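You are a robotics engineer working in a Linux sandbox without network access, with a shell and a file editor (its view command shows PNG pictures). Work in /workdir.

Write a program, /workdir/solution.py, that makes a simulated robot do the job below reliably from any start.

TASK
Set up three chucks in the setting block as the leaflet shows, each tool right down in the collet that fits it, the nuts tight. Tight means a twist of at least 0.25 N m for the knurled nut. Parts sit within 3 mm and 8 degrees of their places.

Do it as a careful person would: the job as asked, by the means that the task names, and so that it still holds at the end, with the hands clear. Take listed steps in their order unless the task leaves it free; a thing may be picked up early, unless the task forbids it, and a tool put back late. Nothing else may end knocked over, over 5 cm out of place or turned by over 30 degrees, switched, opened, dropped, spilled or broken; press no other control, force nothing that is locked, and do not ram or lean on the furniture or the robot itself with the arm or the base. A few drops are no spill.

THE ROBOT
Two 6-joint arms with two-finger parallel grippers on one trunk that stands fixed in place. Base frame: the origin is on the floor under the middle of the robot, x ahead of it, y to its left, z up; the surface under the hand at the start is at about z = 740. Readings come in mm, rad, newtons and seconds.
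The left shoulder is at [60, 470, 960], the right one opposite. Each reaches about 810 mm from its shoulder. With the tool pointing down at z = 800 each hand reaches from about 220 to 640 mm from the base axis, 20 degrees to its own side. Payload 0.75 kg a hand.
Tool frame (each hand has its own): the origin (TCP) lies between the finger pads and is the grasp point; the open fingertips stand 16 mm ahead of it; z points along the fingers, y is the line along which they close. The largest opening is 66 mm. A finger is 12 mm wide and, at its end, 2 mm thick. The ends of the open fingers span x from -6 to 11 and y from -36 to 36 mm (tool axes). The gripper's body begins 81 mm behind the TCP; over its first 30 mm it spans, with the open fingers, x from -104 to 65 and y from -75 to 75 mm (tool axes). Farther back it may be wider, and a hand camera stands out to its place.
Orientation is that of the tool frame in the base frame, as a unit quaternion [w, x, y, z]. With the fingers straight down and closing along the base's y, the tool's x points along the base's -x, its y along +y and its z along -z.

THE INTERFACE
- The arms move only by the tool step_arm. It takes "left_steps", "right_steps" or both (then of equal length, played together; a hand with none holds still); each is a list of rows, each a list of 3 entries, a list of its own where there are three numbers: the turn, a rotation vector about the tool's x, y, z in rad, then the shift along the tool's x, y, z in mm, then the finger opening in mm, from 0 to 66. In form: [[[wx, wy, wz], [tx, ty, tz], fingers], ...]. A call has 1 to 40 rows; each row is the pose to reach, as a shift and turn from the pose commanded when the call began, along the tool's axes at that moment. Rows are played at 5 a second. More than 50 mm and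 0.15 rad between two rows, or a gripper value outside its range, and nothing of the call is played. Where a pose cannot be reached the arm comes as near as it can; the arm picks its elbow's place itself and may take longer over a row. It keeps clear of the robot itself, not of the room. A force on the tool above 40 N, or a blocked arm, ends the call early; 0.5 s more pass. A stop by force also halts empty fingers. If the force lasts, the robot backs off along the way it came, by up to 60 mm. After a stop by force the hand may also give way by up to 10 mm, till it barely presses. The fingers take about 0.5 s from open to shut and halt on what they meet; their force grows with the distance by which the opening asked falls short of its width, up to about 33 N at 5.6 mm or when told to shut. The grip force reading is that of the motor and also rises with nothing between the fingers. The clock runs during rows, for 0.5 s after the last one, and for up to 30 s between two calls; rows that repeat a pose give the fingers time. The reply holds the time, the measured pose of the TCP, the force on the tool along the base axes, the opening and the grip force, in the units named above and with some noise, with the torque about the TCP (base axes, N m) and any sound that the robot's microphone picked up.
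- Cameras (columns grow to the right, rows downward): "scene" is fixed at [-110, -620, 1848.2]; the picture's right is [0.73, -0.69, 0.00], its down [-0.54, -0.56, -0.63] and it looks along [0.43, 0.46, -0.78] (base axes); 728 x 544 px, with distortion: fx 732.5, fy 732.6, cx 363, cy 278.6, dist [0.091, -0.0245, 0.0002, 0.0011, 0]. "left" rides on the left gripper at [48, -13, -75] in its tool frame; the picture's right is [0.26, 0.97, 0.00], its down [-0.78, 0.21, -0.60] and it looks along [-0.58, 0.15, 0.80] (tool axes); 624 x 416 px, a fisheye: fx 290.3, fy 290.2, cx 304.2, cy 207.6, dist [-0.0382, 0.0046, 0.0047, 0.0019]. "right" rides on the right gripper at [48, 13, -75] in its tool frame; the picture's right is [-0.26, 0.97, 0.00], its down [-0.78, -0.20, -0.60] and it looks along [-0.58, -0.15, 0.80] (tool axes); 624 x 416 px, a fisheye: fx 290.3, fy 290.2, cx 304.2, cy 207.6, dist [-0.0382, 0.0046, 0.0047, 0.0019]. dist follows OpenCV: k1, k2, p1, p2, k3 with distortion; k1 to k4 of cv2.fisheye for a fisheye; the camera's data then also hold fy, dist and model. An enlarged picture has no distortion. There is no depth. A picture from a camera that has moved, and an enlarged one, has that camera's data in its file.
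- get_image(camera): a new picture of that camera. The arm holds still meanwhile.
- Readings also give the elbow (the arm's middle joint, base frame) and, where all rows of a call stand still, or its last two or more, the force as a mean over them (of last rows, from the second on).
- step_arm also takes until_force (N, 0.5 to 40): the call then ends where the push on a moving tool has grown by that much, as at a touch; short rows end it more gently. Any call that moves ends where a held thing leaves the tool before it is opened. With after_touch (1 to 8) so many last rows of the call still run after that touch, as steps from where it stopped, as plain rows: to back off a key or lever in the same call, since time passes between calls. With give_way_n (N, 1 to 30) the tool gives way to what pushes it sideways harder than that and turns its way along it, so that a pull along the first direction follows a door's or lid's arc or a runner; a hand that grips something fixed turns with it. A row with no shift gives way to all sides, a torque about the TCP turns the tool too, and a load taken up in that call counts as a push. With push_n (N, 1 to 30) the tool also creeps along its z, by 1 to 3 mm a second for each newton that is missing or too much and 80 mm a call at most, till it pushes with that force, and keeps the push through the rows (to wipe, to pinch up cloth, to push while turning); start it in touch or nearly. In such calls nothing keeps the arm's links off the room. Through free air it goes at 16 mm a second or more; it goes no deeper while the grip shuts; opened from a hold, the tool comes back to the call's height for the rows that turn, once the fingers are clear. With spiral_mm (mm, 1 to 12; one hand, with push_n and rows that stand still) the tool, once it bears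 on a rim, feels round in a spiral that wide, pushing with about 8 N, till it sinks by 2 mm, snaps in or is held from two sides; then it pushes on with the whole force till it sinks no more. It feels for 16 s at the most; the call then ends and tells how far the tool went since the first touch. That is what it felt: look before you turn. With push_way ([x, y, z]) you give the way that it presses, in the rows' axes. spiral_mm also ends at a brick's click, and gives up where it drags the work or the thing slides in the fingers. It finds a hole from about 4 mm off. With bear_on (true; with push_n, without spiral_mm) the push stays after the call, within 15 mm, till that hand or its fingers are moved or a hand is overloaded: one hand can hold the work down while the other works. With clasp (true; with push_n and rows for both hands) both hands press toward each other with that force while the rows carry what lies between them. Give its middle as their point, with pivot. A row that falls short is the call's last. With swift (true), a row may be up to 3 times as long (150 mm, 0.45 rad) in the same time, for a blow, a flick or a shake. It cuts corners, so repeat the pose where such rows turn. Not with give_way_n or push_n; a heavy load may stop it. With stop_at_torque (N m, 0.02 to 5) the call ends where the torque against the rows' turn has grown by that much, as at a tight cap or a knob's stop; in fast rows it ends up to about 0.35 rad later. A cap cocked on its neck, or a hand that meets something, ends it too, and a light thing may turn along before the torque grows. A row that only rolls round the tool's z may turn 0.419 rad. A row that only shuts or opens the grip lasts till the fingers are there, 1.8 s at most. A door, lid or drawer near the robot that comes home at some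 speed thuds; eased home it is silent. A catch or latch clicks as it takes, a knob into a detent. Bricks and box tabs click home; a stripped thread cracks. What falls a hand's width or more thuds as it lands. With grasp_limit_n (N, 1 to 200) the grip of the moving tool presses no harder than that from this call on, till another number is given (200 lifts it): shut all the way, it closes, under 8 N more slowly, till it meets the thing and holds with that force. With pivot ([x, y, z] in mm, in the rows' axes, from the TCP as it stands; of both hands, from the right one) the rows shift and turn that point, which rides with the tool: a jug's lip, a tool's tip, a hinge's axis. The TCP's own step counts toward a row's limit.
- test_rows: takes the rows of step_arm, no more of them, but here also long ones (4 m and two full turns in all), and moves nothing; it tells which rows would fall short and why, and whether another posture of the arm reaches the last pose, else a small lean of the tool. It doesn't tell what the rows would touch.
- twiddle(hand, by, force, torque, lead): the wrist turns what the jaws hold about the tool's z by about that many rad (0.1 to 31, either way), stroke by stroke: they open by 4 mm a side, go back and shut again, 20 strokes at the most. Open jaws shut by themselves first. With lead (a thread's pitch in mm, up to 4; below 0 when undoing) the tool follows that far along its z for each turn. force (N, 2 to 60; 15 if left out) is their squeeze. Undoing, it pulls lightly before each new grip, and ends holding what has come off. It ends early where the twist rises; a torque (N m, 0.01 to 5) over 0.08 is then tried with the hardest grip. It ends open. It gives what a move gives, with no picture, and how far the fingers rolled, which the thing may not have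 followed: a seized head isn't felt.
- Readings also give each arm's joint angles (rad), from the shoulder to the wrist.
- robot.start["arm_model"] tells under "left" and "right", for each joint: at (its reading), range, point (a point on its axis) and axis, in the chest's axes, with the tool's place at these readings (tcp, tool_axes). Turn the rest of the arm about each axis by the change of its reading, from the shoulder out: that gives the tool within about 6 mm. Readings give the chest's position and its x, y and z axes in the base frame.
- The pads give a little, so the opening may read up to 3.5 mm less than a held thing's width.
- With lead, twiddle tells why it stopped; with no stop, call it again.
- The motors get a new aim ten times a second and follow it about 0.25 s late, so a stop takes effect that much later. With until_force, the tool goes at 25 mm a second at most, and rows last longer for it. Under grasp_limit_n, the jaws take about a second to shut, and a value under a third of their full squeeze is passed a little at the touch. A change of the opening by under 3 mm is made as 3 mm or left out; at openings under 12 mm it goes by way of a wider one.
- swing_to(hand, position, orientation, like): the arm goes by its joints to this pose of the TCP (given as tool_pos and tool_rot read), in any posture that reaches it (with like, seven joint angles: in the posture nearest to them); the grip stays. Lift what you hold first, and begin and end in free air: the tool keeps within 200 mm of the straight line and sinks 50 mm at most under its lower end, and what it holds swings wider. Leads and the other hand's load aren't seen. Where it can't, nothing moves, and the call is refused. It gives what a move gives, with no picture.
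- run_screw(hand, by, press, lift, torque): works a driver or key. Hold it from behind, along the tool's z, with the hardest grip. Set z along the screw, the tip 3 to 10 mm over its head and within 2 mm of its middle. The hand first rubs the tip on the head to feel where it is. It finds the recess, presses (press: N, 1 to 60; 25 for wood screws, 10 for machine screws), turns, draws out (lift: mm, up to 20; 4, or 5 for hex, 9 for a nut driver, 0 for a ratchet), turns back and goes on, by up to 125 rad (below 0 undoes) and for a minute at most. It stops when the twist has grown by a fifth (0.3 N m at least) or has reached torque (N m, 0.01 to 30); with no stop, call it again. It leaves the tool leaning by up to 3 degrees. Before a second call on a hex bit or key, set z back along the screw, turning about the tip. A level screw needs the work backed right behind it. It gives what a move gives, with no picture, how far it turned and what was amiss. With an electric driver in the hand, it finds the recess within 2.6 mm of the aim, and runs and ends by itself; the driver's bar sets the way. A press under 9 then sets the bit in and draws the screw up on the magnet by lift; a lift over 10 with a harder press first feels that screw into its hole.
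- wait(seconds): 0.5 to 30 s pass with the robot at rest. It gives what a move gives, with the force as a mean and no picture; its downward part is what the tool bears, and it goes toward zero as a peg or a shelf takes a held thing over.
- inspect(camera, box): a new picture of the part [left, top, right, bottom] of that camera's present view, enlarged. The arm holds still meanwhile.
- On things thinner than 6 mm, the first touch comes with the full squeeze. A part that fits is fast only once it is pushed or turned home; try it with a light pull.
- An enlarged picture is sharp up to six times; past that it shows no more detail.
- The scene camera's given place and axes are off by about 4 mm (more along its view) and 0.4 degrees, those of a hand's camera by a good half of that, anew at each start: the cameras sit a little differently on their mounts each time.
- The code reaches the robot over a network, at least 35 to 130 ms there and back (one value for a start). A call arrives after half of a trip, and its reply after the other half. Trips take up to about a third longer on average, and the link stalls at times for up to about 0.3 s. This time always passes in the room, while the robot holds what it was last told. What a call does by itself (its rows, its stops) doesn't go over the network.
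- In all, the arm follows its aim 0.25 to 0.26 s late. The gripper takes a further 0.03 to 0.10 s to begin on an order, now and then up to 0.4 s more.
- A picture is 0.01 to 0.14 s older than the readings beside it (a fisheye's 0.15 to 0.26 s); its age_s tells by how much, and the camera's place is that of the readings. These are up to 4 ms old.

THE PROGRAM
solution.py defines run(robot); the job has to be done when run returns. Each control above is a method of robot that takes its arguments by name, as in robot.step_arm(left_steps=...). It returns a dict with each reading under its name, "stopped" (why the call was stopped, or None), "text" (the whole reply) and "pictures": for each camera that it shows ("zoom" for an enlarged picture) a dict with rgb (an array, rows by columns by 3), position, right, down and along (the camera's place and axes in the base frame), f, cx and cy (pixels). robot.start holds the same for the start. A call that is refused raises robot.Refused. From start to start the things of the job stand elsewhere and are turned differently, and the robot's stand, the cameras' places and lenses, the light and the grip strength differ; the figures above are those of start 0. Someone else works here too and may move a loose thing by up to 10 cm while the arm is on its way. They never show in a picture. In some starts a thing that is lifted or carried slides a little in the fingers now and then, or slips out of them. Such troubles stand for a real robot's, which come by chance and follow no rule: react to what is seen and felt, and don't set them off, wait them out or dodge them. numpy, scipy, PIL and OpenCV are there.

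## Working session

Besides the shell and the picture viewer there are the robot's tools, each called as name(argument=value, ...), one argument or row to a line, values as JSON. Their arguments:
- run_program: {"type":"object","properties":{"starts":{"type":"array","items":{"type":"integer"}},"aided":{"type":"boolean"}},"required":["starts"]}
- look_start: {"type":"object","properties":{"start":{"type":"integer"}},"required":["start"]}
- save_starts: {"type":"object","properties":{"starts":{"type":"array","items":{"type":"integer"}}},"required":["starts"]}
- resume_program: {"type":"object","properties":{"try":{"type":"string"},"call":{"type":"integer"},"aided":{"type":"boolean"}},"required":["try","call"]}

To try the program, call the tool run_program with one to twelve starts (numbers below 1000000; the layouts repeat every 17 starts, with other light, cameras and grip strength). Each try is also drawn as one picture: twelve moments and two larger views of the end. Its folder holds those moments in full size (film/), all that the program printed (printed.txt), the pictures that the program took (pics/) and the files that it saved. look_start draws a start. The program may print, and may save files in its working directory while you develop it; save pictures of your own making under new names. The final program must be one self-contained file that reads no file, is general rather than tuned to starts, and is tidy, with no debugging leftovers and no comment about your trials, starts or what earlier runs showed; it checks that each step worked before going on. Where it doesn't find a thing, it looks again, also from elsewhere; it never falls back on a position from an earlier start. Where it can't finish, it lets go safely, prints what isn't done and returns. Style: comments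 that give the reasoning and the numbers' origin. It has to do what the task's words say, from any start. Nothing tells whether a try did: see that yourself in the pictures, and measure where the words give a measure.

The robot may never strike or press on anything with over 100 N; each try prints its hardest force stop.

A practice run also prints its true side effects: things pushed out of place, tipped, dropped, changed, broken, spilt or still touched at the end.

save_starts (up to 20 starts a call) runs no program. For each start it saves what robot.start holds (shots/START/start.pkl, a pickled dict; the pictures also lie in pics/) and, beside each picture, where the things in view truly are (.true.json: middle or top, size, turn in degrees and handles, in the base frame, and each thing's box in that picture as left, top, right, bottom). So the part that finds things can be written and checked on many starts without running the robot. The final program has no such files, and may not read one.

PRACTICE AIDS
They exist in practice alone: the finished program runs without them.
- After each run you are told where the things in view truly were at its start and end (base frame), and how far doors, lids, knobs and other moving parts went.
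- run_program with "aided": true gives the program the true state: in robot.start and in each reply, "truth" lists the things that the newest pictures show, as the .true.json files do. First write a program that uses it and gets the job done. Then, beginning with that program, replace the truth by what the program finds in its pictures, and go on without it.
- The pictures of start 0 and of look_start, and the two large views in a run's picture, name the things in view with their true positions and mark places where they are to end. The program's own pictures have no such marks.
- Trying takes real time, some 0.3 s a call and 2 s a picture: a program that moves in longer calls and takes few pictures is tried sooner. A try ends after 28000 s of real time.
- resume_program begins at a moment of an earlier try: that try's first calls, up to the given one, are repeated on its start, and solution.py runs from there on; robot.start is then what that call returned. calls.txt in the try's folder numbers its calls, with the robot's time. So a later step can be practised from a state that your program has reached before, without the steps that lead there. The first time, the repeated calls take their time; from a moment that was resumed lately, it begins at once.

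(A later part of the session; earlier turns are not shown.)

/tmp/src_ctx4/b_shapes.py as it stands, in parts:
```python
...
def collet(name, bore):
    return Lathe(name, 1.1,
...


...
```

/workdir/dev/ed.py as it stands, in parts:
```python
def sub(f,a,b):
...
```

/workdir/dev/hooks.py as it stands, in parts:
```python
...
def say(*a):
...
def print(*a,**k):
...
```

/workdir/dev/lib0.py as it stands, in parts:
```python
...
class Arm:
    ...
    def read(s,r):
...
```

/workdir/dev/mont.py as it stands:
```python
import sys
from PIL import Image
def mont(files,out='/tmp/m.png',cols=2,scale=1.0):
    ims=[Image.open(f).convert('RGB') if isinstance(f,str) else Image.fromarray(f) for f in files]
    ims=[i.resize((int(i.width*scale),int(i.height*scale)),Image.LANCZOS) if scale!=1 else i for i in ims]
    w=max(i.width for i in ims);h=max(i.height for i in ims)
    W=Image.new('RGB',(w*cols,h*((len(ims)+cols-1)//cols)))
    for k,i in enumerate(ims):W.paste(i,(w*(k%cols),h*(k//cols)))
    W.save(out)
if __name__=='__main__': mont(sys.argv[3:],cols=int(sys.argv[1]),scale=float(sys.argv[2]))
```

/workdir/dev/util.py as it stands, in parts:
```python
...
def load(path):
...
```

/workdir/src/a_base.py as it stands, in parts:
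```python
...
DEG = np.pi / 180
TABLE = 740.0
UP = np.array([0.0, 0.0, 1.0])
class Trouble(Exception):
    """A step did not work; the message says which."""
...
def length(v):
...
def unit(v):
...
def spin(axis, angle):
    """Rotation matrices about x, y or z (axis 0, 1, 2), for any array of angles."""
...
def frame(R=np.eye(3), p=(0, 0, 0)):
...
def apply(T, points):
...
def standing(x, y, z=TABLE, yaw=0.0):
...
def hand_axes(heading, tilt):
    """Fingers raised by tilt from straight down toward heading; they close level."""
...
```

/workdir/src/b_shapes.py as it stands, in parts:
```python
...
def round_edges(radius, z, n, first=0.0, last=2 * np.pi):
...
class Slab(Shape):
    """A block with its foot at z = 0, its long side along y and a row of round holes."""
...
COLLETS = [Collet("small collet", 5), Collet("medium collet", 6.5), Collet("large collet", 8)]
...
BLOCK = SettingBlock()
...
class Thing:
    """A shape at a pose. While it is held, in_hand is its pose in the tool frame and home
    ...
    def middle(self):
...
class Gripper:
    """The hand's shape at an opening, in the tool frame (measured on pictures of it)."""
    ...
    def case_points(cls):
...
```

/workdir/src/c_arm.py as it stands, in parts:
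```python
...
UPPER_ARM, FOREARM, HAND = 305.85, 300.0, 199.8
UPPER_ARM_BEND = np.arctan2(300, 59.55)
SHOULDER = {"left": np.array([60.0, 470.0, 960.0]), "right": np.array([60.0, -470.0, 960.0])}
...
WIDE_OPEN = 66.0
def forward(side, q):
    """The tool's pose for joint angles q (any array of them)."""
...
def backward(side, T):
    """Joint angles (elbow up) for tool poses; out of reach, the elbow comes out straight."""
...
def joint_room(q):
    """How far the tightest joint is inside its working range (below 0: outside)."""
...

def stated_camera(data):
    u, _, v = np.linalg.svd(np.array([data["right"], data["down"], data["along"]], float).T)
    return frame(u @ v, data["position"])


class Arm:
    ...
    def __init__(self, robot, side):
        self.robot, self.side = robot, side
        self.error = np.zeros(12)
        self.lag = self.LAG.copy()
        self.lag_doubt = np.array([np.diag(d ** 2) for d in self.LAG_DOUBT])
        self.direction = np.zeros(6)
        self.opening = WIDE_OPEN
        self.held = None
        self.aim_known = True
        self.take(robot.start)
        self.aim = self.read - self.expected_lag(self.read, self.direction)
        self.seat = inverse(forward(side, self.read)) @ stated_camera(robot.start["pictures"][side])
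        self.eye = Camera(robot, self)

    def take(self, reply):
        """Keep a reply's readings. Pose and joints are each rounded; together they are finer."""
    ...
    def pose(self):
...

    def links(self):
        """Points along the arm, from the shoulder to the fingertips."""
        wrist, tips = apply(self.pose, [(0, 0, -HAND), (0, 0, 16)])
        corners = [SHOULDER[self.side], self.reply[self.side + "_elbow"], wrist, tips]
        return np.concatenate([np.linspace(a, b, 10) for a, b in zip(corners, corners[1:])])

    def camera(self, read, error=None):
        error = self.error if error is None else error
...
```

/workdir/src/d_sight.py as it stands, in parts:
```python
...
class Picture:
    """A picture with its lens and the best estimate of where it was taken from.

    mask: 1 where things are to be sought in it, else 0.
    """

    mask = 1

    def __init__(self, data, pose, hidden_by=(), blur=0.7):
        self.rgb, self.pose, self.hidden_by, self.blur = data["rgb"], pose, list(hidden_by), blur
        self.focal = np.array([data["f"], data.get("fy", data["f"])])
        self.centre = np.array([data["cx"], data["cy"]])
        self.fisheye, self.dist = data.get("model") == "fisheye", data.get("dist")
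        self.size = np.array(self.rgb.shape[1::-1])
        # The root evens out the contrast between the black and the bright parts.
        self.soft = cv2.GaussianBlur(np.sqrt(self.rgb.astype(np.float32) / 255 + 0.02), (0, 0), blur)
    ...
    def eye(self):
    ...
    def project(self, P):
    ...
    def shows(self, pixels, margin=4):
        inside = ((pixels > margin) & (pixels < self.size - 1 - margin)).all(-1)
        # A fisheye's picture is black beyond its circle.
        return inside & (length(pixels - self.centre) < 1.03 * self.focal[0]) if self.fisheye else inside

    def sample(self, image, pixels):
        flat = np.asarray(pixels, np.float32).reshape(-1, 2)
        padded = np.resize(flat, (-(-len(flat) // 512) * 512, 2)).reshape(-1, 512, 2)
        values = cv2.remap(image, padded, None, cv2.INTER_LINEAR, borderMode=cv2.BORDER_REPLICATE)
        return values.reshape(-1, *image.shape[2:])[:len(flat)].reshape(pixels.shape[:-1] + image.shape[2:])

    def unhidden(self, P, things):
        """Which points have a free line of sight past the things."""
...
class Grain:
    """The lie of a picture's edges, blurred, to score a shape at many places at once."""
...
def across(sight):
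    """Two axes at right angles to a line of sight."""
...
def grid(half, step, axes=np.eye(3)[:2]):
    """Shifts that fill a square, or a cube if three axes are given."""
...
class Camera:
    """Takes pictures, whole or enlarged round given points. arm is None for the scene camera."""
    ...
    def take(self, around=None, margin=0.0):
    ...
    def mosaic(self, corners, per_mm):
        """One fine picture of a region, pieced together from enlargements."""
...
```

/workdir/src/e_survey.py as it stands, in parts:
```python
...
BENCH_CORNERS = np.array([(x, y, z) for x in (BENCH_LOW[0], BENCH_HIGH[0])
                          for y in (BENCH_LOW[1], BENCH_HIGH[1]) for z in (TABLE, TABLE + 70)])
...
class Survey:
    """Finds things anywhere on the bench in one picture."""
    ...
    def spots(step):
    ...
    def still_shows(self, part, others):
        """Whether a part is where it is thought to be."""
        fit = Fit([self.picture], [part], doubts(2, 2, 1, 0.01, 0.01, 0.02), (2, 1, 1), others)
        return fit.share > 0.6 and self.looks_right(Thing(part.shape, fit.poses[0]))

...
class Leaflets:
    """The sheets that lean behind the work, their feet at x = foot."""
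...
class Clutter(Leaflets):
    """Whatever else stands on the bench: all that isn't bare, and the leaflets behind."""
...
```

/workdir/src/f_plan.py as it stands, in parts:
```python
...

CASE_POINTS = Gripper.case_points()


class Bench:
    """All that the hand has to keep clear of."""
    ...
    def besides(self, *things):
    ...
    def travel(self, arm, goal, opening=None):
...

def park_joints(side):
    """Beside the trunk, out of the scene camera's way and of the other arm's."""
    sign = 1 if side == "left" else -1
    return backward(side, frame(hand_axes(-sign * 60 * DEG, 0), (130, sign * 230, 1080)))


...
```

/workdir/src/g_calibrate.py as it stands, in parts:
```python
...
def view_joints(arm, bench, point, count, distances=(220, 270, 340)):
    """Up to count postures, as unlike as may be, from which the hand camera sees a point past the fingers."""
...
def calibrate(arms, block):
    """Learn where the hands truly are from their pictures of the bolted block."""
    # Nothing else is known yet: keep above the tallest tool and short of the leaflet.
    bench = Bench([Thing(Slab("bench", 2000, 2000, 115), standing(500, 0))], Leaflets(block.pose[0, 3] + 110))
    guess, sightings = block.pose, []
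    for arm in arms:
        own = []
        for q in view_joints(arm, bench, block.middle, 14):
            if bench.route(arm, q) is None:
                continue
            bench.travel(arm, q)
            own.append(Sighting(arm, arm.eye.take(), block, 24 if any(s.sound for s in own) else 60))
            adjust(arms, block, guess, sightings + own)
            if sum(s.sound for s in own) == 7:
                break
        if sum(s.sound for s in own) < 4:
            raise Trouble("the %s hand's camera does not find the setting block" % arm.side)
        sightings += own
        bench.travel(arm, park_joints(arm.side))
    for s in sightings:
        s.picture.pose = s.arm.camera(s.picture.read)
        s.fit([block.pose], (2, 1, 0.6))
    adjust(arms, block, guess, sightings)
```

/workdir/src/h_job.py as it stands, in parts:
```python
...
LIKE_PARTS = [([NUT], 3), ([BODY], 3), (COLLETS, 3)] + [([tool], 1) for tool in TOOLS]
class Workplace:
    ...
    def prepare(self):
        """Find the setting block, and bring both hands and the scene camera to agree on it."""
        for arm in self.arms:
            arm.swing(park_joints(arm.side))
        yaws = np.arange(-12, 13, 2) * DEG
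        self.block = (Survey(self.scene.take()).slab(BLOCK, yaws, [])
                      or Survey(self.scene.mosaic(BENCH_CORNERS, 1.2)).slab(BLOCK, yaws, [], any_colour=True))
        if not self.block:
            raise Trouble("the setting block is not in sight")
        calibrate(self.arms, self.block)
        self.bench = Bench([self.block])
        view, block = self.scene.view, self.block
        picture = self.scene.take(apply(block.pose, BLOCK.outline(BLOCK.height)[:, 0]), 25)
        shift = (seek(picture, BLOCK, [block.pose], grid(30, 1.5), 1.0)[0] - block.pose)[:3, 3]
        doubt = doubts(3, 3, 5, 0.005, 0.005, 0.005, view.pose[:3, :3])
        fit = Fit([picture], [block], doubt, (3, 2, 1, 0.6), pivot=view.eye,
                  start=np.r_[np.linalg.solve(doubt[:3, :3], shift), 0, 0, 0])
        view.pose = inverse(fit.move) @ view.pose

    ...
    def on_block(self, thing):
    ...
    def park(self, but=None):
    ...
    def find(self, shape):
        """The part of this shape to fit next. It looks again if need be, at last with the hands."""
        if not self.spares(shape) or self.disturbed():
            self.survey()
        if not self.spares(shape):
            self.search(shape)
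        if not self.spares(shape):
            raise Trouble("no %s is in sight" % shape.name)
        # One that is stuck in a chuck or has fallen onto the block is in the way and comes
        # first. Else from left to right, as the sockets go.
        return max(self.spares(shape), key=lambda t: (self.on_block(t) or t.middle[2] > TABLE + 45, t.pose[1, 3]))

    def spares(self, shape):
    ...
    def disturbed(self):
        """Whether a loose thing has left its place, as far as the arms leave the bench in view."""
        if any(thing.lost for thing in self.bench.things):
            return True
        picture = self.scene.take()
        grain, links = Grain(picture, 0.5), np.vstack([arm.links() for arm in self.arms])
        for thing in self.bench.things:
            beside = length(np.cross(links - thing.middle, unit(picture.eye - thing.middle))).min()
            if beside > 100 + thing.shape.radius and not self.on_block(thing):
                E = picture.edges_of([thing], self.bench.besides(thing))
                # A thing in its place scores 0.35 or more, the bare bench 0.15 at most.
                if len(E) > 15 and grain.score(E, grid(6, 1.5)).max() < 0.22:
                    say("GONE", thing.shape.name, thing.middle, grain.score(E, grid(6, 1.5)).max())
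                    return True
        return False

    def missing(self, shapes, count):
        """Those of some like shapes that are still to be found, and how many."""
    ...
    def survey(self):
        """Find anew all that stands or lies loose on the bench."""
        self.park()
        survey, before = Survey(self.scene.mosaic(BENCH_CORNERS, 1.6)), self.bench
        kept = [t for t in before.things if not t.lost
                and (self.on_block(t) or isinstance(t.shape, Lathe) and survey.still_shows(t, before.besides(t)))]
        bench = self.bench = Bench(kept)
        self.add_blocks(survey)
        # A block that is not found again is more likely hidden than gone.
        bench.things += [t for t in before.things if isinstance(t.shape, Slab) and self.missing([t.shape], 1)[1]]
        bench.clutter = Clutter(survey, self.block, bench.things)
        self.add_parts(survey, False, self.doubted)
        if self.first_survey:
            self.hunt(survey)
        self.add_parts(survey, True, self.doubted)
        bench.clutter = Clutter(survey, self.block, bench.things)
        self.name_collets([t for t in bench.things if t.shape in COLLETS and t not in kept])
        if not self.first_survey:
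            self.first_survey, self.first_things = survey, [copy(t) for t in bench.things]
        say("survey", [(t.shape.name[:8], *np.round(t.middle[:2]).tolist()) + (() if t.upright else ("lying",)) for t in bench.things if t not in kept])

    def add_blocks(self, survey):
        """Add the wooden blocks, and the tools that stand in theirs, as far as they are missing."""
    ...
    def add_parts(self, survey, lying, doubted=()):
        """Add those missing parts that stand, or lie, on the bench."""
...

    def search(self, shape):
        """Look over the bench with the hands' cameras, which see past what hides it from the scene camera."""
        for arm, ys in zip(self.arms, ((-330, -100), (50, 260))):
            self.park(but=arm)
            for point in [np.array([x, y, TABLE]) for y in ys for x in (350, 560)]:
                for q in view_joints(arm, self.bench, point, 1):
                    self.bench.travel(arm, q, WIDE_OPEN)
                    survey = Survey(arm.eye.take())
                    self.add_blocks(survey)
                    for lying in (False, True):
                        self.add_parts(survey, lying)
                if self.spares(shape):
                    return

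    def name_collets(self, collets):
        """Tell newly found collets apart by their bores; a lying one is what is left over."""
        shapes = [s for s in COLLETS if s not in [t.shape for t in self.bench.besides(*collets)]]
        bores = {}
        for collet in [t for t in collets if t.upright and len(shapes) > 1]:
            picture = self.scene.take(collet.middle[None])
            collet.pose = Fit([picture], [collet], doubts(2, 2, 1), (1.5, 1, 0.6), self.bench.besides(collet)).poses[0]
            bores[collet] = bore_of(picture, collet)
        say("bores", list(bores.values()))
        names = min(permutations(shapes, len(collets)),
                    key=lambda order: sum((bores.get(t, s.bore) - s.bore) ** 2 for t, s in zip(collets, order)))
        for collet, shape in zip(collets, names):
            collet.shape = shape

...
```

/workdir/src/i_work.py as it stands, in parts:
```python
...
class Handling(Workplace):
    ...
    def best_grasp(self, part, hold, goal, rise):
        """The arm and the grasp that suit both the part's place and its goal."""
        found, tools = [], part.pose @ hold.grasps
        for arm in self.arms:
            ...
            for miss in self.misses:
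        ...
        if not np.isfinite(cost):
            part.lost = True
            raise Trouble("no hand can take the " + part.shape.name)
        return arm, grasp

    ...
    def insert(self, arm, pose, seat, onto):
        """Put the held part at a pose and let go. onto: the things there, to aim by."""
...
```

View /tmp/m.png

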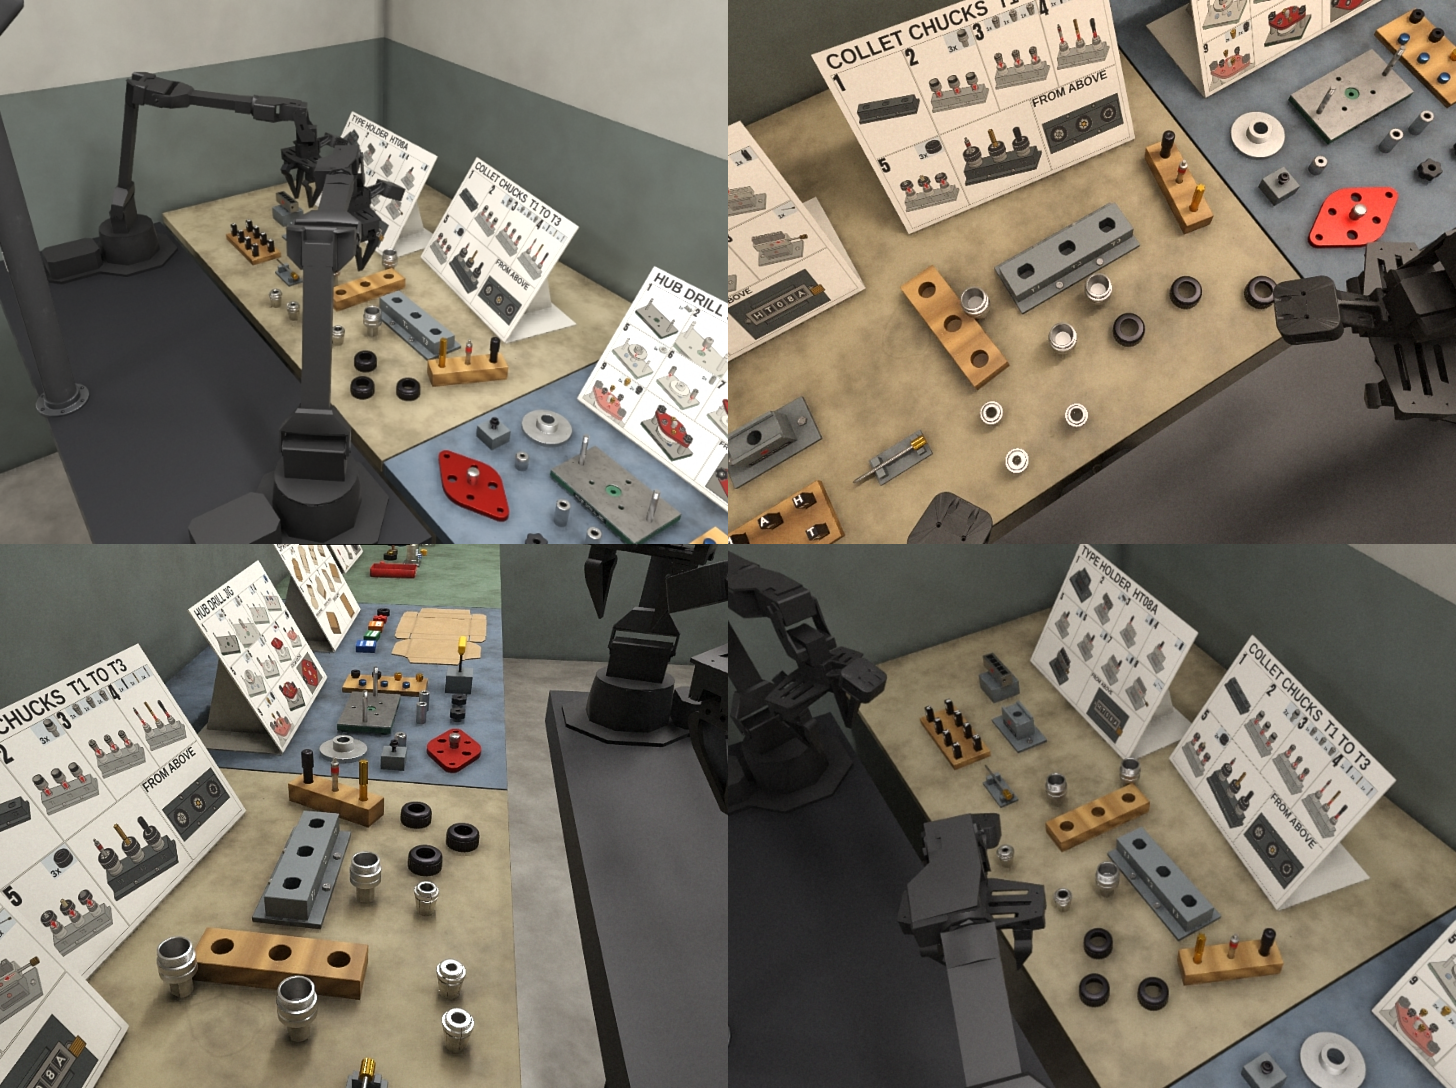

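```bash
cd /workdir; cat > /tmp/t35.py <<'EOF'
import sys;sys.path.insert(0,'dev')
from S import *
seen={}
for f in glob.glob('runs/*/pics/000_scene.json')+glob.glob('shots/*/pics/000_scene.json'):
    s=int(f.split('/')[1].split('start')[-1]);seen[s]=np.array(json.load(open(f))['position'])
def hides(side,q,eye,P):
    up=UPPER_ARM_BEND-q[1];elbow=SHOULDER[side]+UPPER_ARM*spin(2,q[0])@(np.cos(up),0,np.sin(up))
    wrist,case,tips=apply(forward(side,q),[(0,0,-HAND),(0,0,-100),(0,0,16)])
    c=np.array([np.r_[SHOULDER[side]-130*UP,90],np.r_[SHOULDER[side],55],np.r_[elbow,55],np.r_[wrist,55],np.r_[case,105],np.r_[tips,45]])
    B=np.concatenate([np.linspace(a,b,8) for a,b in zip(c,c[1:])])
    return (length(np.cross(B[:,:3]-P[:,None],unit(eye-P)[:,None]))<B[:,3]).any(1)
P=Survey.spots(15.).reshape(-1,3);P=P[(P[:,0]>240)&(P[:,1]>-370)&(P[:,1]<280)]
C=[(w,r,z) for w in (74,90,105) for r,z in ((250,1080),(250,950),(190,950))]
print(C)
for s in sorted(seen):
    out=[]
    for w,r,z in C:
        h=np.zeros(len(P),bool)
        for side,g in (('left',1),('right',-1)):
            a=-g*w*DEG;q=backward(side,frame(hand_axes(a,0),SHOULDER[side]*[1,1,0]+[r*np.cos(a),r*np.sin(a),z]));h|=hides(side,q,seen[s],P)
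            if s==0 and g==1:print(q,joint_room(q))
        out.append(round(100*h.mean()))
    if max(out):print(s,seen[s],out)
EOF
python3 /tmp/t35.py
```

```text
[(74, 250, 1080), (74, 250, 950), (74, 190, 950), (90, 250, 1080), (90, 250, 950), (90, 190, 950), (105, 250, 1080), (105, 250, 950), (105, 190, 950)]
[-1.29 -0.36  1.87  0.    1.63 -0.  ] 0.4492483586837974
[-1.29 -0.28  2.25  0.    1.18 -0.  ] 0.7015354917297376
[-1.29 -0.5   2.42  0.    1.22  0.  ] 0.5307676436307553
[-1.57 -0.36  1.87  0.    1.63  0.  ] 0.4492483586837974
[-1.57 -0.28  2.25  0.    1.18 -0.  ] 0.7015354917297376
[-1.57 -0.5   2.42  0.    1.22  0.  ] 0.5307676436307553
[-1.83 -0.36  1.87  0.    1.63  0.  ] 0.4492483586837974
[-1.83 -0.28  2.25  0.    1.18 -0.  ] 0.7015354917297376
[-1.83 -0.5   2.42  0.    1.22  0.  ] 0.5307676436307553
0 [-110.  -620.  1848.2] [39, 17, 11, 21, 7, 4, 7, 4, 2]
1 [ 146.1 -602.5 1459.1] [6, 6, 2, 0, 0, 0, 0, 0, 0]
6 [ 187.5 -729.3 1378.5] [0, 2, 0, 0, 0, 0, 0, 0, 0]
7 [ -288.6 -1166.6  1722.2] [33, 32, 36, 36, 34, 45, 36, 35, 52]
9 [ 118.4 -751.4 1450. ] [1, 7, 6, 0, 0, 0, 0, 0, 0]
12 [    5.8 -1415.2  1683. ] [0, 3, 4, 0, 0, 0, 0, 0, 0]
14 [ 158.2 -600.1 1623.4] [6, 2, 0, 0, 0, 0, 0, 0, 0]
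16 [  73.1 -721.6 1862.1] [10, 4, 2, 0, 0, 0, 0, 0, 0]
17 [ 142.5   66.1 1678.6] [1, 1, 0, 0, 0, 0, 0, 0, 0]
18 [ 178.4 -612.1 1467.6] [2, 2, 0, 0, 0, 0, 0, 0, 0]
22 [  96.6 -788.3 1446.3] [1, 8, 7, 0, 0, 0, 0, 0, 1]
23 [ 167.3 -604.6 1519.6] [5, 3, 0, 0, 0, 0, 0, 0, 0]
27 [  97.5 -747.2 1359.7] [0, 8, 9, 0, 0, 0, 0, 0, 5]
29 [ 176.5 -757.3 1359.9] [0, 2, 1, 0, 0, 0, 0, 0, 0]
30 [ 127.6 -912.  1587.8] [1, 4, 2, 0, 0, 0, 0, 0, 0]
32 [   11.8 -1016.   1546.7] [1, 8, 10, 1, 1, 3, 3, 1, 9]
33 [  145.6 -1032.8  1570.1] [0, 2, 1, 0, 0, 0, 0, 0, 0]
36 [  12.7 -958.4 1510.6] [1, 9, 11, 2, 2, 5, 5, 3, 12]
40 [  80.7 -765.8 1708.3] [9, 6, 3, 0, 0, 0, 0, 0, 0]
41 [   8.1 -682.4 1796.2] [18, 8, 5, 3, 0, 0, 0, 0, 0]
42 [ 112.9 -997.3 1590.2] [0, 4, 3, 0, 0, 0, 0, 0, 0]
```

```bash
cd /workdir; cp -r src /tmp/src_ctx8a; cat > /tmp/e7.py <<'EOF'
import sys;sys.path.insert(0,'dev')
from ed import sub
sub('src/c_arm.py','''def stated_camera(data):''','''def limbs(side, q):
    """Balls (x, y, z, radius) that cover an arm from its foot to its fingertips."""
    upper = UPPER_ARM_BEND - q[1]
    elbow = SHOULDER[side] + UPPER_ARM * spin(2, q[0]) @ (np.cos(upper), 0, np.sin(upper))
    hand = apply(forward(side, q), [(0, 0, -HAND), (0, 0, -100), (0, 0, 16)])
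    balls = np.c_[np.vstack([SHOULDER[side] - 130 * UP, SHOULDER[side], elbow, hand]), [100, 65, 65, 65, 120, 60]]
    return np.concatenate([np.linspace(a, b, 8) for a, b in zip(balls, balls[1:])])


def stated_camera(data):''')
sub('src/c_arm.py','''    def links(self):
        """Points along the arm, from the shoulder to the fingertips."""
        wrist, tips = apply(self.pose, [(0, 0, -HAND), (0, 0, 16)])
        corners = [SHOULDER[self.side], self.reply[self.side + "_elbow"], wrist, tips]
        return np.concatenate([np.linspace(a, b, 10) for a, b in zip(corners, corners[1:])])

''','')
sub('src/c_arm.py','''        self.eye = Camera(robot, self)
''','''        self.eye = Camera(robot, self)
        self.parking = parking_joints(side, np.array(robot.start["pictures"]["scene"]["position"]))
''')
sub('src/f_plan.py','''def park_joints(side):
    """Beside the trunk, out of the scene camera's way and of the other arm's."""
    sign = 1 if side == "left" else -1
    return backward(side, frame(hand_axes(-sign * 60 * DEG, 0), (130, sign * 230, 1080)))
''','''def parking_joints(side, eye):
    """Above the stand, out of the other arm's way, and hiding as little of the bench from an eye as may be."""
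    spots, found = Survey.spots(20.0).reshape(-1, 1, 3), []
    for waist in np.array([90, 105]) * DEG * (-1 if side == "left" else 1):
        for out, up in ((250, 120), (250, -10), (190, -10)):
            q = backward(side, frame(hand_axes(waist, 0), SHOULDER[side] + spin(2, waist) @ (out, 0, up)))
            balls = limbs(side, q)
            found.append(((length(np.cross(balls[:, :3] - spots, unit(eye - spots))) < balls[:, 3]).any(1).sum(), q))
    return min(found, key=lambda f: f[0])[1]
''')
sub('src/g_calibrate.py','park_joints(arm.side)','arm.parking')
s=open('src/h_job.py').read().replace('park_joints(arm.side)','arm.parking');open('src/h_job.py','w').write(s)
sub('src/d_sight.py','''    mask: 1 where things are to be sought in it, else 0.
    """

    mask = 1
''','''    mask: 1 where things are to be sought in it, else 0. covered: 1 where an arm is in the way.
    """

    mask, covered = 1, None
''')
sub('src/d_sight.py','''        # A fisheye's picture is black beyond its circle.
''','''        if self.covered is not None:
            inside &= self.sample(self.covered, pixels) == 0
        # A fisheye's picture is black beyond its circle.
''')
sub('src/d_sight.py','''    def sample(self, image, pixels):
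''','''    def past(self, arms):
        """The picture, with what the arms cover left out."""
        self.covered = np.zeros(self.rgb.shape[:2], np.uint8)
        for *centre, radius in np.vstack([limbs(arm.side, arm.joints) for arm in arms]):
            rim = centre + round_edges(radius, 0, 4)[..., :2].reshape(-1, 2) @ across(centre - self.eye)
            cv2.fillConvexPoly(self.covered, np.int32(self.project(rim).clip(-9999, 9999)), 1)
        return self

    def sample(self, image, pixels):
''')
sub('src/h_job.py','''        picture = self.scene.take()
        grain, links = Grain(picture, 0.5), np.vstack([arm.links() for arm in self.arms])
        for thing in self.bench.things:
            beside = length(np.cross(links - thing.middle, unit(picture.eye - thing.middle))).min()
            if beside > 100 + thing.shape.radius and not self.on_block(thing):
''','''        picture = self.scene.take().past(self.arms)
        grain = Grain(picture, 0.5)
        for thing in self.bench.things:
            if picture.shows(picture.project(thing.points)).all() and not self.on_block(thing):
''')
sub('src/h_job.py','''Survey(self.scene.mosaic(BENCH_CORNERS, 1.6)), self.bench''','''Survey(self.scene.mosaic(BENCH_CORNERS, 1.6).past(self.arms)), self.bench''')
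sub('src/e_survey.py','''        """Whether a part is where it is thought to be."""
''','''        """Whether a part is where it is thought to be; out of sight, it is taken to be."""
        if not self.picture.shows(self.picture.project(part.middle)):
            return True
''')
sub('src/h_job.py','''        """The part of this shape to fit next. It looks again if need be, at last with the hands."""
        if not self.spares(shape) or self.disturbed():
            self.survey()
        if not self.spares(shape):
            self.search(shape)
''','''        """The part of this shape to fit next; it looks again if need be."""
        if not self.spares(shape) or self.disturbed():
            self.survey()
''')
sub('src/h_job.py','''        self.add_parts(survey, True, self.doubted)
        bench.clutter = Clutter(survey, self.block, bench.things)
        self.name_collets([t for t in bench.things if t.shape in COLLETS and t not in kept])
''','''        self.add_parts(survey, True, self.doubted)
        self.name_collets([t for t in bench.things if t.shape in COLLETS and t not in kept])
        self.search(survey.picture)
        bench.clutter = Clutter(survey, self.block, bench.things)
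''')
sub('src/h_job.py','''    def search(self, shape):
        """Look over the bench with the hands' cameras, which see past what hides it from the scene camera."""
        for arm, ys in zip(self.arms, ((-330, -100), (50, 260))):
            self.park(but=arm)
            for point in [np.array([x, y, TABLE]) for y in ys for x in (350, 560)]:
                for q in view_joints(arm, self.bench, point, 1):
                    self.bench.travel(arm, q, WIDE_OPEN)
                    survey = Survey(arm.eye.take())
                    self.add_blocks(survey)
                    for lying in (False, True):
                        self.add_parts(survey, lying)
                if self.spares(shape):
                    return
''','''    def search(self, overview):
        """While parts are missing, look for them with the hands, first where the scene camera saw least."""
        field, bench = np.c_[grid(100, 20, np.eye(2)), np.zeros(100)], self.bench
        points = [np.array([x, y, TABLE]) for y in range(-390, 300, 170) for x in (310, 460, 610)]
        points.sort(key=lambda p: np.mean(overview.shows(overview.project(p + field))
                                          & overview.unhidden(p + field, bench.things)))
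        for point in points:
            if not any(self.missing(*like)[1] for like in LIKE_PARTS):
                return
            arm, lofty = min(self.arms, key=lambda a: length(point - SHOULDER[a.side])), Bench([ANYTHING], bench.clutter)
            self.park(but=arm)
            for q in view_joints(arm, lofty, point, 1, (270, 340)):
                lofty.travel(arm, q, WIDE_OPEN)
                survey, before = Survey(arm.eye.take(point + field, 30)), list(bench.things)
                self.add_blocks(survey)
                for lying in (False, True):
                    self.add_parts(survey, lying)
                self.name_collets([t for t in bench.besides(*before) if t.shape in COLLETS], survey.picture)
                say("search", point, [(t.shape.name, t.middle.round(), t.upright) for t in bench.besides(*before)])
''')
sub('src/h_job.py','''    def name_collets(self, collets):''','''    def name_collets(self, collets, near_view=None):''')
sub('src/h_job.py','''            picture = self.scene.take(collet.middle[None])
''','''            picture = near_view or self.scene.take(collet.middle[None])
''')
sub('src/g_calibrate.py','''    bench = Bench([Thing(Slab("bench", 2000, 2000, 115), standing(500, 0))], Leaflets(block.pose[0, 3] + 110))''','''    bench = Bench([ANYTHING], Leaflets(block.pose[0, 3] + 110))''')
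sub('src/f_plan.py','''CASE_POINTS = Gripper.case_points()
''','''CASE_POINTS = Gripper.case_points()
# Stands in for things not yet seen: the whole bench, up to above the tallest tool.
ANYTHING = Thing(Slab("anything", 2000, 2000, 115), standing(500, 0))
''')
sub('src/i_work.py','''            part.lost = True
            raise Trouble("no hand can take the " + part.shape.name)''','''            part.lost = True
            self.doubted.append(part.middle)
            raise Trouble("no hand can take the " + part.shape.name)''')
EOF
python3 /tmp/e7.py && python3 dev/build.py
cat > dev/x30.py <<'EOF'
def main(job):
    job.prepare();job.survey();true=list(job.bench.things)
    for t in true:say('true',t.shape.name,t.middle.round())
    job.bench.things[:]=[t for t in true if t.shape is BLOCK]
    job.search(job.first_survey.picture)
    for t in job.bench.things:
        n=min(true,key=lambda u:length(u.middle-t.middle));say('got',t.shape.name,n.shape.name,(t.middle-n.middle).round(1))
    job.park()
EOF
python3 dev/build.py dev/x30.py
```

```text
(no output)
```

run_program(
  starts=[7,41,23,0],
)

```text
start 7: the program ran to its end; ended at 299 s after 87 calls; force stops 0; side effects: none; picture: runs/035_start7/film.png
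truly, at the start (base frame, mm): chuck body middle [448.0, -21.0, 773.0], turned 3.0 degrees; small collet middle [326.0, 134.0, 760.0], turned -164.0 degrees; edge finder middle [535.0, -253.0, 790.0], turned -113.0 degrees; chuck body middle [482.0, 219.0, 773.0], turned 121.0 degrees; medium collet middle [316.0, 206.0, 760.0], turned 160.0 degrees; reamer middle [484.0, -231.0, 794.0], turned -113.0 degrees; chuck body middle [629.0, 179.0, 773.0], turned -19.0 degrees; large collet middle [365.0, -8.0, 760.0], turned -128.0 degrees; test bar middle [585.0, -275.0, 788.0], turned -113.0 degrees; knurled nut middle [374.0, -109.0, 752.0], turned 2.0 degrees; knurled nut middle [322.0, -179.0, 752.0], turned -179.0 degrees; knurled nut middle [398.0, -233.0, 752.0], turned -72.0 degrees; locking pin middle [400.0, 316.0, 764.0], turned -90.0 degrees; pin rest middle [400.0, 305.0, 752.0], turned -90.0 degrees; chuck block middle [525.0, 132.0, 755.0], turned -90.0 degrees; letter h type middle [413.0, 431.0, 767.0], turned -90.0 degrees
truly, at the end (base frame, mm): chuck body middle [448.0, -21.0, 773.0], turned 3.0 degrees; small collet middle [326.0, 134.0, 760.0], turned -164.0 degrees; edge finder middle [535.0, -253.0, 790.0], turned -113.0 degrees; chuck body middle [482.0, 219.0, 773.0], turned 121.0 degrees; medium collet middle [316.0, 206.0, 760.0], turned 160.0 degrees; reamer middle [484.0, -231.0, 794.0], turned -113.0 degrees; chuck body middle [629.0, 179.0, 773.0], turned -19.0 degrees; large collet middle [365.0, -8.0, 760.0], turned -128.0 degrees; test bar middle [585.0, -275.0, 788.0], turned -113.0 degrees; knurled nut middle [374.0, -109.0, 752.0], turned 2.0 degrees; knurled nut middle [322.0, -179.0, 752.0], turned -179.0 degrees; knurled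 nut middle [398.0, -233.0, 752.0], turned -72.0 degrees; bush plate middle [350.0, -495.0, 759.0], turned -90.0 degrees

start 41: the program ran to its end; ended at 378 s after 86 calls; force stops 0; side effects: none; picture: runs/035_start41/film.png
truly, at the start (base frame, mm): chuck body middle [448.0, -21.0, 773.0], turned 3.0 degrees; small collet middle [326.0, 134.0, 760.0], turned -164.0 degrees; edge finder middle [535.0, -253.0, 790.0], turned -113.0 degrees; chuck body middle [482.0, 219.0, 773.0], turned 121.0 degrees; medium collet middle [316.0, 206.0, 760.0], turned 160.0 degrees; reamer middle [484.0, -231.0, 794.0], turned -113.0 degrees; chuck body middle [629.0, 179.0, 773.0], turned -19.0 degrees; large collet middle [365.0, -8.0, 760.0], turned -128.0 degrees; test bar middle [585.0, -275.0, 788.0], turned -113.0 degrees; knurled nut middle [374.0, -109.0, 752.0], turned 2.0 degrees; knurled nut middle [322.0, -179.0, 752.0], turned -179.0 degrees; knurled nut middle [398.0, -233.0, 752.0], turned -72.0 degrees; locking pin middle [400.0, 316.0, 764.0], turned -90.0 degrees; pin rest middle [400.0, 305.0, 752.0], turned -90.0 degrees; chuck block middle [525.0, 132.0, 755.0], turned -90.0 degrees; letter t type middle [367.0, 431.0, 767.0], turned -90.0 degrees
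truly, at the end (base frame, mm): chuck body middle [448.0, -21.0, 773.0], turned 3.0 degrees; small collet middle [326.0, 134.0, 760.0], turned -164.0 degrees; edge finder middle [535.0, -253.0, 790.0], turned -113.0 degrees; chuck body middle [482.0, 219.0, 773.0], turned 121.0 degrees; medium collet middle [316.0, 206.0, 760.0], turned 160.0 degrees; reamer middle [484.0, -231.0, 794.0], turned -113.0 degrees; chuck body middle [629.0, 179.0, 773.0], turned -19.0 degrees; large collet middle [365.0, -8.0, 760.0], turned -128.0 degrees; test bar middle [585.0, -275.0, 788.0], turned -113.0 degrees; knurled nut middle [374.0, -109.0, 752.0], turned 2.0 degrees; knurled nut middle [322.0, -179.0, 752.0], turned -179.0 degrees; knurled nut middle [398.0, -233.0, 752.0], turned -72.0 degrees

start 23: the program ran to its end; ended at 401 s after 83 calls; force stops 0; side effects: none; picture: runs/035_start23/film.png
truly, at the start (base frame, mm): chuck body middle [392.0, 222.0, 773.0], turned -91.0 degrees; small collet middle [315.0, -17.0, 760.0], turned -91.0 degrees; edge finder middle [532.0, -220.0, 790.0], turned -92.0 degrees; chuck body middle [620.0, -104.0, 773.0], turned -65.0 degrees; medium collet middle [329.0, 128.0, 760.0], turned 47.0 degrees; reamer middle [477.0, -218.0, 794.0], turned -92.0 degrees; chuck body middle [631.0, 70.0, 760.0], turned 26.0 degrees; large collet middle [486.0, 62.0, 760.0], turned -178.0 degrees; test bar middle [587.0, -222.0, 788.0], turned -92.0 degrees; knurled nut middle [383.0, -84.0, 752.0], turned 25.0 degrees; knurled nut middle [360.0, -210.0, 752.0], turned 176.0 degrees; knurled nut middle [360.0, -304.0, 752.0], turned -7.0 degrees; tool block middle [532.0, -220.0, 757.0], turned -92.0 degrees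; locking pin middle [400.0, 316.0, 764.0], turned -90.0 degrees; pin rest middle [400.0, 305.0, 752.0], turned -90.0 degrees; chuck block middle [549.0, 166.0, 755.0], turned -91.0 degrees
truly, at the end (base frame, mm): chuck body middle [392.0, 222.0, 773.0], turned -91.0 degrees; small collet middle [315.0, -17.0, 760.0], turned -91.0 degrees; edge finder middle [532.0, -220.0, 790.0], turned -92.0 degrees; chuck body middle [620.0, -104.0, 773.0], turned -65.0 degrees; medium collet middle [329.0, 128.0, 760.0], turned 47.0 degrees; reamer middle [477.0, -218.0, 794.0], turned -92.0 degrees; chuck body middle [631.0, 70.0, 760.0], turned 26.0 degrees; large collet middle [486.0, 62.0, 760.0], turned -178.0 degrees; test bar middle [587.0, -222.0, 788.0], turned -92.0 degrees; knurled nut middle [383.0, -84.0, 752.0], turned 25.0 degrees; knurled nut middle [360.0, -210.0, 752.0], turned 176.0 degrees; knurled nut middle [360.0, -304.0, 752.0], turned -7.0 degrees

start 0: the program ran to its end; ended at 233 s after 80 calls; force stops 0; side effects: none; picture: runs/035_start0/film.png
truly, at the start (base frame, mm): chuck body middle [366.0, -28.0, 773.0], turned 127.0 degrees; small collet middle [253.0, 115.0, 760.0], turned -25.0 degrees; edge finder middle [498.0, -332.0, 790.0], turned -99.0 degrees; chuck body middle [484.0, 56.0, 773.0], turned 146.0 degrees; medium collet middle [329.0, 114.0, 760.0], turned -135.0 degrees; reamer middle [444.0, -323.0, 794.0], turned -99.0 degrees; chuck body middle [404.0, -114.0, 773.0], turned 67.0 degrees; large collet middle [261.0, 13.0, 760.0], turned 49.0 degrees; test bar middle [552.0, -341.0, 788.0], turned -99.0 degrees; knurled nut middle [333.0, -126.0, 752.0], turned -95.0 degrees; knurled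 nut middle [336.0, -236.0, 752.0], turned 63.0 degrees; knurled nut middle [274.0, -337.0, 752.0], turned -81.0 degrees; locking pin middle [350.0, 266.0, 764.0], turned -90.0 degrees; chuck block middle [479.0, 100.0, 755.0], turned -83.0 degrees; tool block middle [498.0, -332.0, 757.0], turned -99.0 degrees; pin rest middle [350.0, 255.0, 752.0], turned -90.0 degrees
truly, at the end (base frame, mm): chuck body middle [366.0, -28.0, 773.0], turned 127.0 degrees; small collet middle [253.0, 115.0, 760.0], turned -25.0 degrees; edge finder middle [498.0, -332.0, 790.0], turned -99.0 degrees; chuck body middle [484.0, 56.0, 773.0], turned 146.0 degrees; medium collet middle [329.0, 114.0, 760.0], turned -135.0 degrees; reamer middle [444.0, -323.0, 794.0], turned -99.0 degrees; chuck body middle [404.0, -114.0, 773.0], turned 67.0 degrees; large collet middle [261.0, 13.0, 760.0], turned 49.0 degrees; test bar middle [552.0, -341.0, 788.0], turned -99.0 degrees; knurled nut middle [333.0, -126.0, 752.0], turned -95.0 degrees; knurled nut middle [336.0, -236.0, 752.0], turned 63.0 degrees; knurled nut middle [274.0, -337.0, 752.0], turned -81.0 degrees; locking pin middle [350.0, 266.0, 764.0], turned -90.0 degrees; letter t type middle [317.0, 381.0, 767.0], turned -90.0 degrees; bush plate middle [300.0, -545.0, 759.0], turned -90.0 degrees; pin rest middle [350.0, 255.0, 752.0], turned -90.0 degrees
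```

```bash
cd /workdir; for s in 7 41 23 0; do echo == $s; grep -v "lower\|reach\|\] true\|bores \[\]" runs/035_start$s/out.txt | sed 's/array//g; s/np.float64//g' | cut -c1-330; done
```

```text
== 7
[61 138] bores [(7.9)]
[63 174] bores [(6.9), (5.15)]
[63 174] search [310. 120. 740.] [('knurled nut', ([ 372., -114.,  752.]), np.True_), ('chuck body', ([485., 212., 773.]), np.True_), ('medium collet', ([318., 201., 760.]), np.True_), ('small collet', ([328., 128., 760.]), np.True_), ('knurled nut', ([ 668., -412.,  765.]), np.False_)]
[63 174] survey [('tool blo', 530.0, -263.0), ('edge fin', 530.0, -262.0), ('reamer', 479.0, -240.0), ('test bar', 579.0, -284.0), ('knurled ', 396.0, -240.0), ('chuck bo', 445.0, -30.0), ('chuck bo', 626.0, 167.0), ('large co', 687.0, 352.0), ('knurled ', 372.0, -114.0), ('chuck bo', 485.0, 212.0), ('medium c', 318.0, 201.0), (
[65 184] bores [(7.9), (4.9), (6.9)]
[65 184] search [310. 120. 740.] [('tool block', ([ 530., -256.,  757.]), np.True_), ('chuck block', ([ 547., -317.,  755.]), np.True_), ('edge finder', ([ 529., -255.,  790.]), np.True_), ('reamer', ([ 481., -236.,  794.]), np.True_), ('test bar', ([ 576., -276.,  788.]), np.True_), ('knurled nut', ([ 372., -113.,  752.]), np.T
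[67 216] search [310. 290. 740.] []
[69 233] search [460. 290. 740.] [('chuck body', ([632., 171., 773.]), np.True_)]
[72 243] search [310. -50. 740.] []
[75 254] search [460. 120. 740.] []
[78 266] search [460. -50. 740.] []
[81 278] search [610. 290. 740.] []
[84 291] search [610. -50. 740.] []
[86 296] search [ 310. -220.  740.] [('knurled nut', ([ 317., -185.,  752.]), np.True_), ('knurled nut', ([ 392., -240.,  752.]), np.True_)]
[86 296] got setting block setting block [0. 0. 0.]
[86 296] got tool block tool block [-0.5  6.4  0. ]
[86 296] got chuck block tool block [ 16.2 -54.2  -2. ]
[86 296] got edge finder edge finder [-1.   7.6  0. ]
[86 296] got reamer reamer [2.  3.9 0. ]
[86 296] got test bar test bar [-3.2  8.9  0. ]
[86 296] got knurled nut knurled nut [-0.3  0.6  0. ]
[86 296] got chuck body chuck body [1.5 3.3 0. ]
[86 296] got chuck body chuck body [-0.2  0.3  0. ]
[86 296] got large collet chuck body [-81.3  16.8 -12.9]
[86 296] got small collet small collet [-0.   0.5  0.1]
[86 296] got medium collet medium collet [ 0.   0.3 -0. ]
[86 296] got chuck body chuck body [6.6 4.4 0. ]
[86 296] got knurled nut knurled nut [-55.  -70.5   0. ]
[86 296] got knurled nut knurled nut [-3.5  0.7  0. ]
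[87 299] real 355.1495454311371
== 41
[58 127] bores [(4.65), (6.15), (7.9)]
[58 127] survey [('tool blo', 529.0, -263.0), ('chuck bl', 522.0, 122.0), ('edge fin', 529.0, -263.0), ('reamer', 478.0, -241.0), ('test bar', 579.0, -285.0), ('knurled ', 370.0, -117.0), ('knurled ', 318.0, -186.0), ('knurled ', 394.0, -241.0), ('chuck bo', 444.0, -30.0), ('chuck bo', 480.0, 209.0), ('chuck bo', 626.0, 168.0), 
[60 146] search [ 310. -390.  740.] [('edge finder', ([ 534., -260.,  784.]), np.True_), ('test bar', ([ 596., -279.,  782.]), np.True_)]
[62 180] search [610. -50. 740.] [('tool block', ([553., 110., 757.]), np.True_)]
[64 194] search [460. -50. 740.] [('chuck body', ([444., -30., 773.]), np.True_), ('chuck body', ([622., 162., 773.]), np.True_)]
[66 216] search [ 460. -390.  740.] [('chuck block', ([ 505., -267.,  755.]), np.True_)]
[68 240] search [ 610. -220.  740.] []
[70 249] search [ 310. -220.  740.] [('knurled nut', ([ 316., -186.,  752.]), np.True_), ('knurled nut', ([ 368., -117.,  752.]), np.True_)]
[72 278] search [ 460. -220.  740.] [('small collet', ([ 393., -231.,  754.]), np.False_)]
[75 300] search [610. 120. 740.] [('medium collet', ([658., 166., 754.]), np.False_)]
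[77 312] search [460. 120. 740.] [('chuck body', ([483., 211., 773.]), np.True_)]
[80 336] search [ 610. -390.  740.] []
[82 348] search [310. -50. 740.] [('large collet', ([679., 213., 754.]), np.False_), ('reamer', ([411., 305., 747.]), np.False_)]
[85 372] search [310. 120. 740.] [('knurled nut', ([ 656., -390.,  765.]), np.False_)]
[85 372] got setting block setting block [0. 0. 0.]
[85 372] got edge finder edge finder [ 4.5  2.6 -6. ]
[85 372] got test bar test bar [16.4  6.1 -6. ]
[85 372] got tool block chuck block [ 30.8 -12.3   2. ]
[85 372] got chuck body chuck body [-0.6 -0.8  0. ]
[85 372] got chuck body chuck body [-4.  -6.5  0. ]
[85 372] got chuck block tool block [-24.6  -4.2  -2. ]
[85 372] got knurled nut knurled nut [-1.5  0.6  0. ]
[85 372] got knurled nut knurled nut [-1.3 -0.1  0. ]
[85 372] got small collet knurled nut [-0.4 10.2  2.5]
[85 372] got medium collet chuck body [ 32.   -2.2 -18.5]
[85 372] got chuck body chuck body [2.7 2.2 0. ]
[85 372] got large collet chuck body [ 53.   44.5 -18.5]
[85 372] got reamer chuck body [-69.4  96.1 -26.1]
[85 372] got knurled nut test bar [  77.1 -104.8  -23. ]
[86 378] real 459.08571338653564
== 23
[53 122] bores [(7.9), (4.9), (6.15)]
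[53 122] survey [('tool blo', 532.0, -220.0), ('chuck bl', 549.0, 165.0), ('edge fin', 532.0, -220.0), ('reamer', 477.0, -217.0), ('test bar', 587.0, -221.0), ('knurled ', 383.0, -84.0), ('knurled ', 360.0, -304.0), ('knurled ', 361.0, -210.0), ('chuck bo', 392.0, 220.0), ('chuck bo', 621.0, -103.0), ('large co', 486.0, 62.0), (
[55 156] search [ 310. -390.  740.] [('tool block', ([ 526., -220.,  757.]), np.True_), ('test bar', ([ 585., -220.,  788.]), np.True_), ('knurled nut', ([ 358., -303.,  752.]), np.True_)]
[57 190] search [610. -50. 740.] [('chuck block', ([552., 164., 755.]), np.True_), ('chuck body', ([ 620., -103.,  773.]), np.True_), ('chuck body', ([630.,  68., 761.]), np.False_)]
[59 210] search [ 460. -390.  740.] []
[61 240] search [460. -50. 740.] [('edge finder', ([626., 220., 746.]), np.False_)]
[64 278] search [610. 120. 740.] []
[67 298] search [ 610. -220.  740.] []
[69 307] search [ 460. -220.  740.] [('reamer', ([ 476., -217.,  794.]), np.True_)]
[72 326] search [460. 120. 740.] []
[75 350] search [ 610. -390.  740.] []
[77 362] bores [(7.4)]
[77 362] search [ 310. -220.  740.] [('knurled nut', ([381., -83., 752.]), np.True_), ('knurled nut', ([ 359., -209.,  752.]), np.True_), ('large collet', ([483.,  60., 760.]), np.True_)]
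[79 385] search [310. -50. 740.] [('chuck body', ([391., 222., 773.]), np.True_), ('small collet', ([325.,   1., 754.]), np.False_)]
[82 397] search [310. 120. 740.] [('medium collet', ([331., 129., 760.]), np.True_)]
[82 397] got setting block setting block [0. 0. 0.]
[82 397] got tool block tool block [-5.5  0.   0. ]
[82 397] got test bar test bar [-2.2  1.5  0. ]
[82 397] got knurled nut knurled nut [-2.8  1.3  0. ]
[82 397] got chuck block chuck block [ 3.5 -0.5  0. ]
[82 397] got chuck body chuck body [-0.5  0.2  0. ]
[82 397] got chuck body chuck body [-0.5 -1.9  0. ]
[82 397] got edge finder chuck block [77.6 54.7 -8.9]
[82 397] got reamer reamer [-1.5  0.5  0. ]
[82 397] got knurled nut knurled nut [-2.1  1.1  0. ]
[82 397] got knurled nut knurled nut [-1.8  1.2  0. ]
[82 397] got large collet large collet [-3.2 -1.1 -0.1]
[82 397] got chuck body chuck body [-0.2  2.   0. ]
[82 397] got small collet small collet [ 8.7 19.3 -5.6]
[82 397] got medium collet medium collet [ 1.5  2.1 -0.1]
[83 401] real 486.9481408596039
== 0
[56 113] bores [(4.9), (6.15), (7.9)]
[58 134] search [ 310. -390.  740.] [('knurled nut', ([ 273., -334.,  752.]), np.True_)]
[58 134] survey [('tool blo', 496.0, -330.0), ('chuck bl', 477.0, 101.0), ('edge fin', 496.0, -330.0), ('reamer', 442.0, -320.0), ('test bar', 550.0, -339.0), ('knurled ', 335.0, -234.0), ('knurled ', 331.0, -124.0), ('chuck bo', 365.0, -26.0), ('chuck bo', 482.0, 57.0), ('chuck bo', 402.0, -112.0), ('small co', 252.0, 117.0), (
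[60 136] search [ 310. -390.  740.] [('tool block', ([ 496., -330.,  757.]), np.True_), ('edge finder', ([ 497., -329.,  790.]), np.True_), ('reamer', ([ 445., -319.,  794.]), np.True_), ('test bar', ([ 553., -338.,  788.]), np.True_), ('knurled nut', ([ 272., -334.,  752.]), np.True_), ('knurled nut', ([ 334., -234.,  752.]), n
[62 159] search [460. -50. 740.] [('chuck block', ([477., 101., 755.]), np.True_), ('chuck body', ([483.,  57., 773.]), np.True_)]
[64 176] search [ 310. -220.  740.] [('knurled nut', ([ 331., -124.,  752.]), np.True_), ('chuck body', ([ 402., -113.,  773.]), np.True_), ('chuck body', ([ 324., -239.,  773.]), np.True_)]
[66 186] search [ 460. -220.  740.] []
[68 191] search [610. -50. 740.] [('small collet', ([619., 202., 754.]), np.False_)]
[70 197] search [ 610. -220.  740.] []
[72 202] search [310. -50. 740.] [('medium collet', ([385., -10., 754.]), np.False_)]
[74 212] search [ 460. -390.  740.] []
[76 217] search [ 610. -390.  740.] []
[79 229] search [310. 120. 740.] [('large collet', ([251., 114., 760.]), np.True_)]
[79 229] got setting block setting block [0. 0. 0.]
[79 229] got tool block tool block [-0.2  0.2  0. ]
[79 229] got edge finder edge finder [0.9 0.4 0. ]
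[79 229] got reamer reamer [2.6 1.1 0. ]
[79 229] got test bar test bar [2.4 0.3 0. ]
[79 229] got knurled nut knurled nut [-1.   0.3  0. ]
[79 229] got knurled nut knurled nut [-0.3  0.4  0. ]
[79 229] got chuck block chuck block [-0.   0.1  0. ]
[79 229] got chuck body chuck body [0.4 0.2 0. ]
[79 229] got knurled nut knurled nut [-0.3 -0.7  0. ]
[79 229] got chuck body chuck body [-0.6 -1.   0. ]
[79 229] got chuck body knurled nut [-10.8  -5.3  21. ]
[79 229] got small collet chuck block [141.8 100.7  -0.5]
[79 229] got medium collet chuck body [ 20.3  15.7 -18.5]
[79 229] got large collet small collet [-0.6 -3.6  0. ]
[80 233] real 276.09416484832764
```

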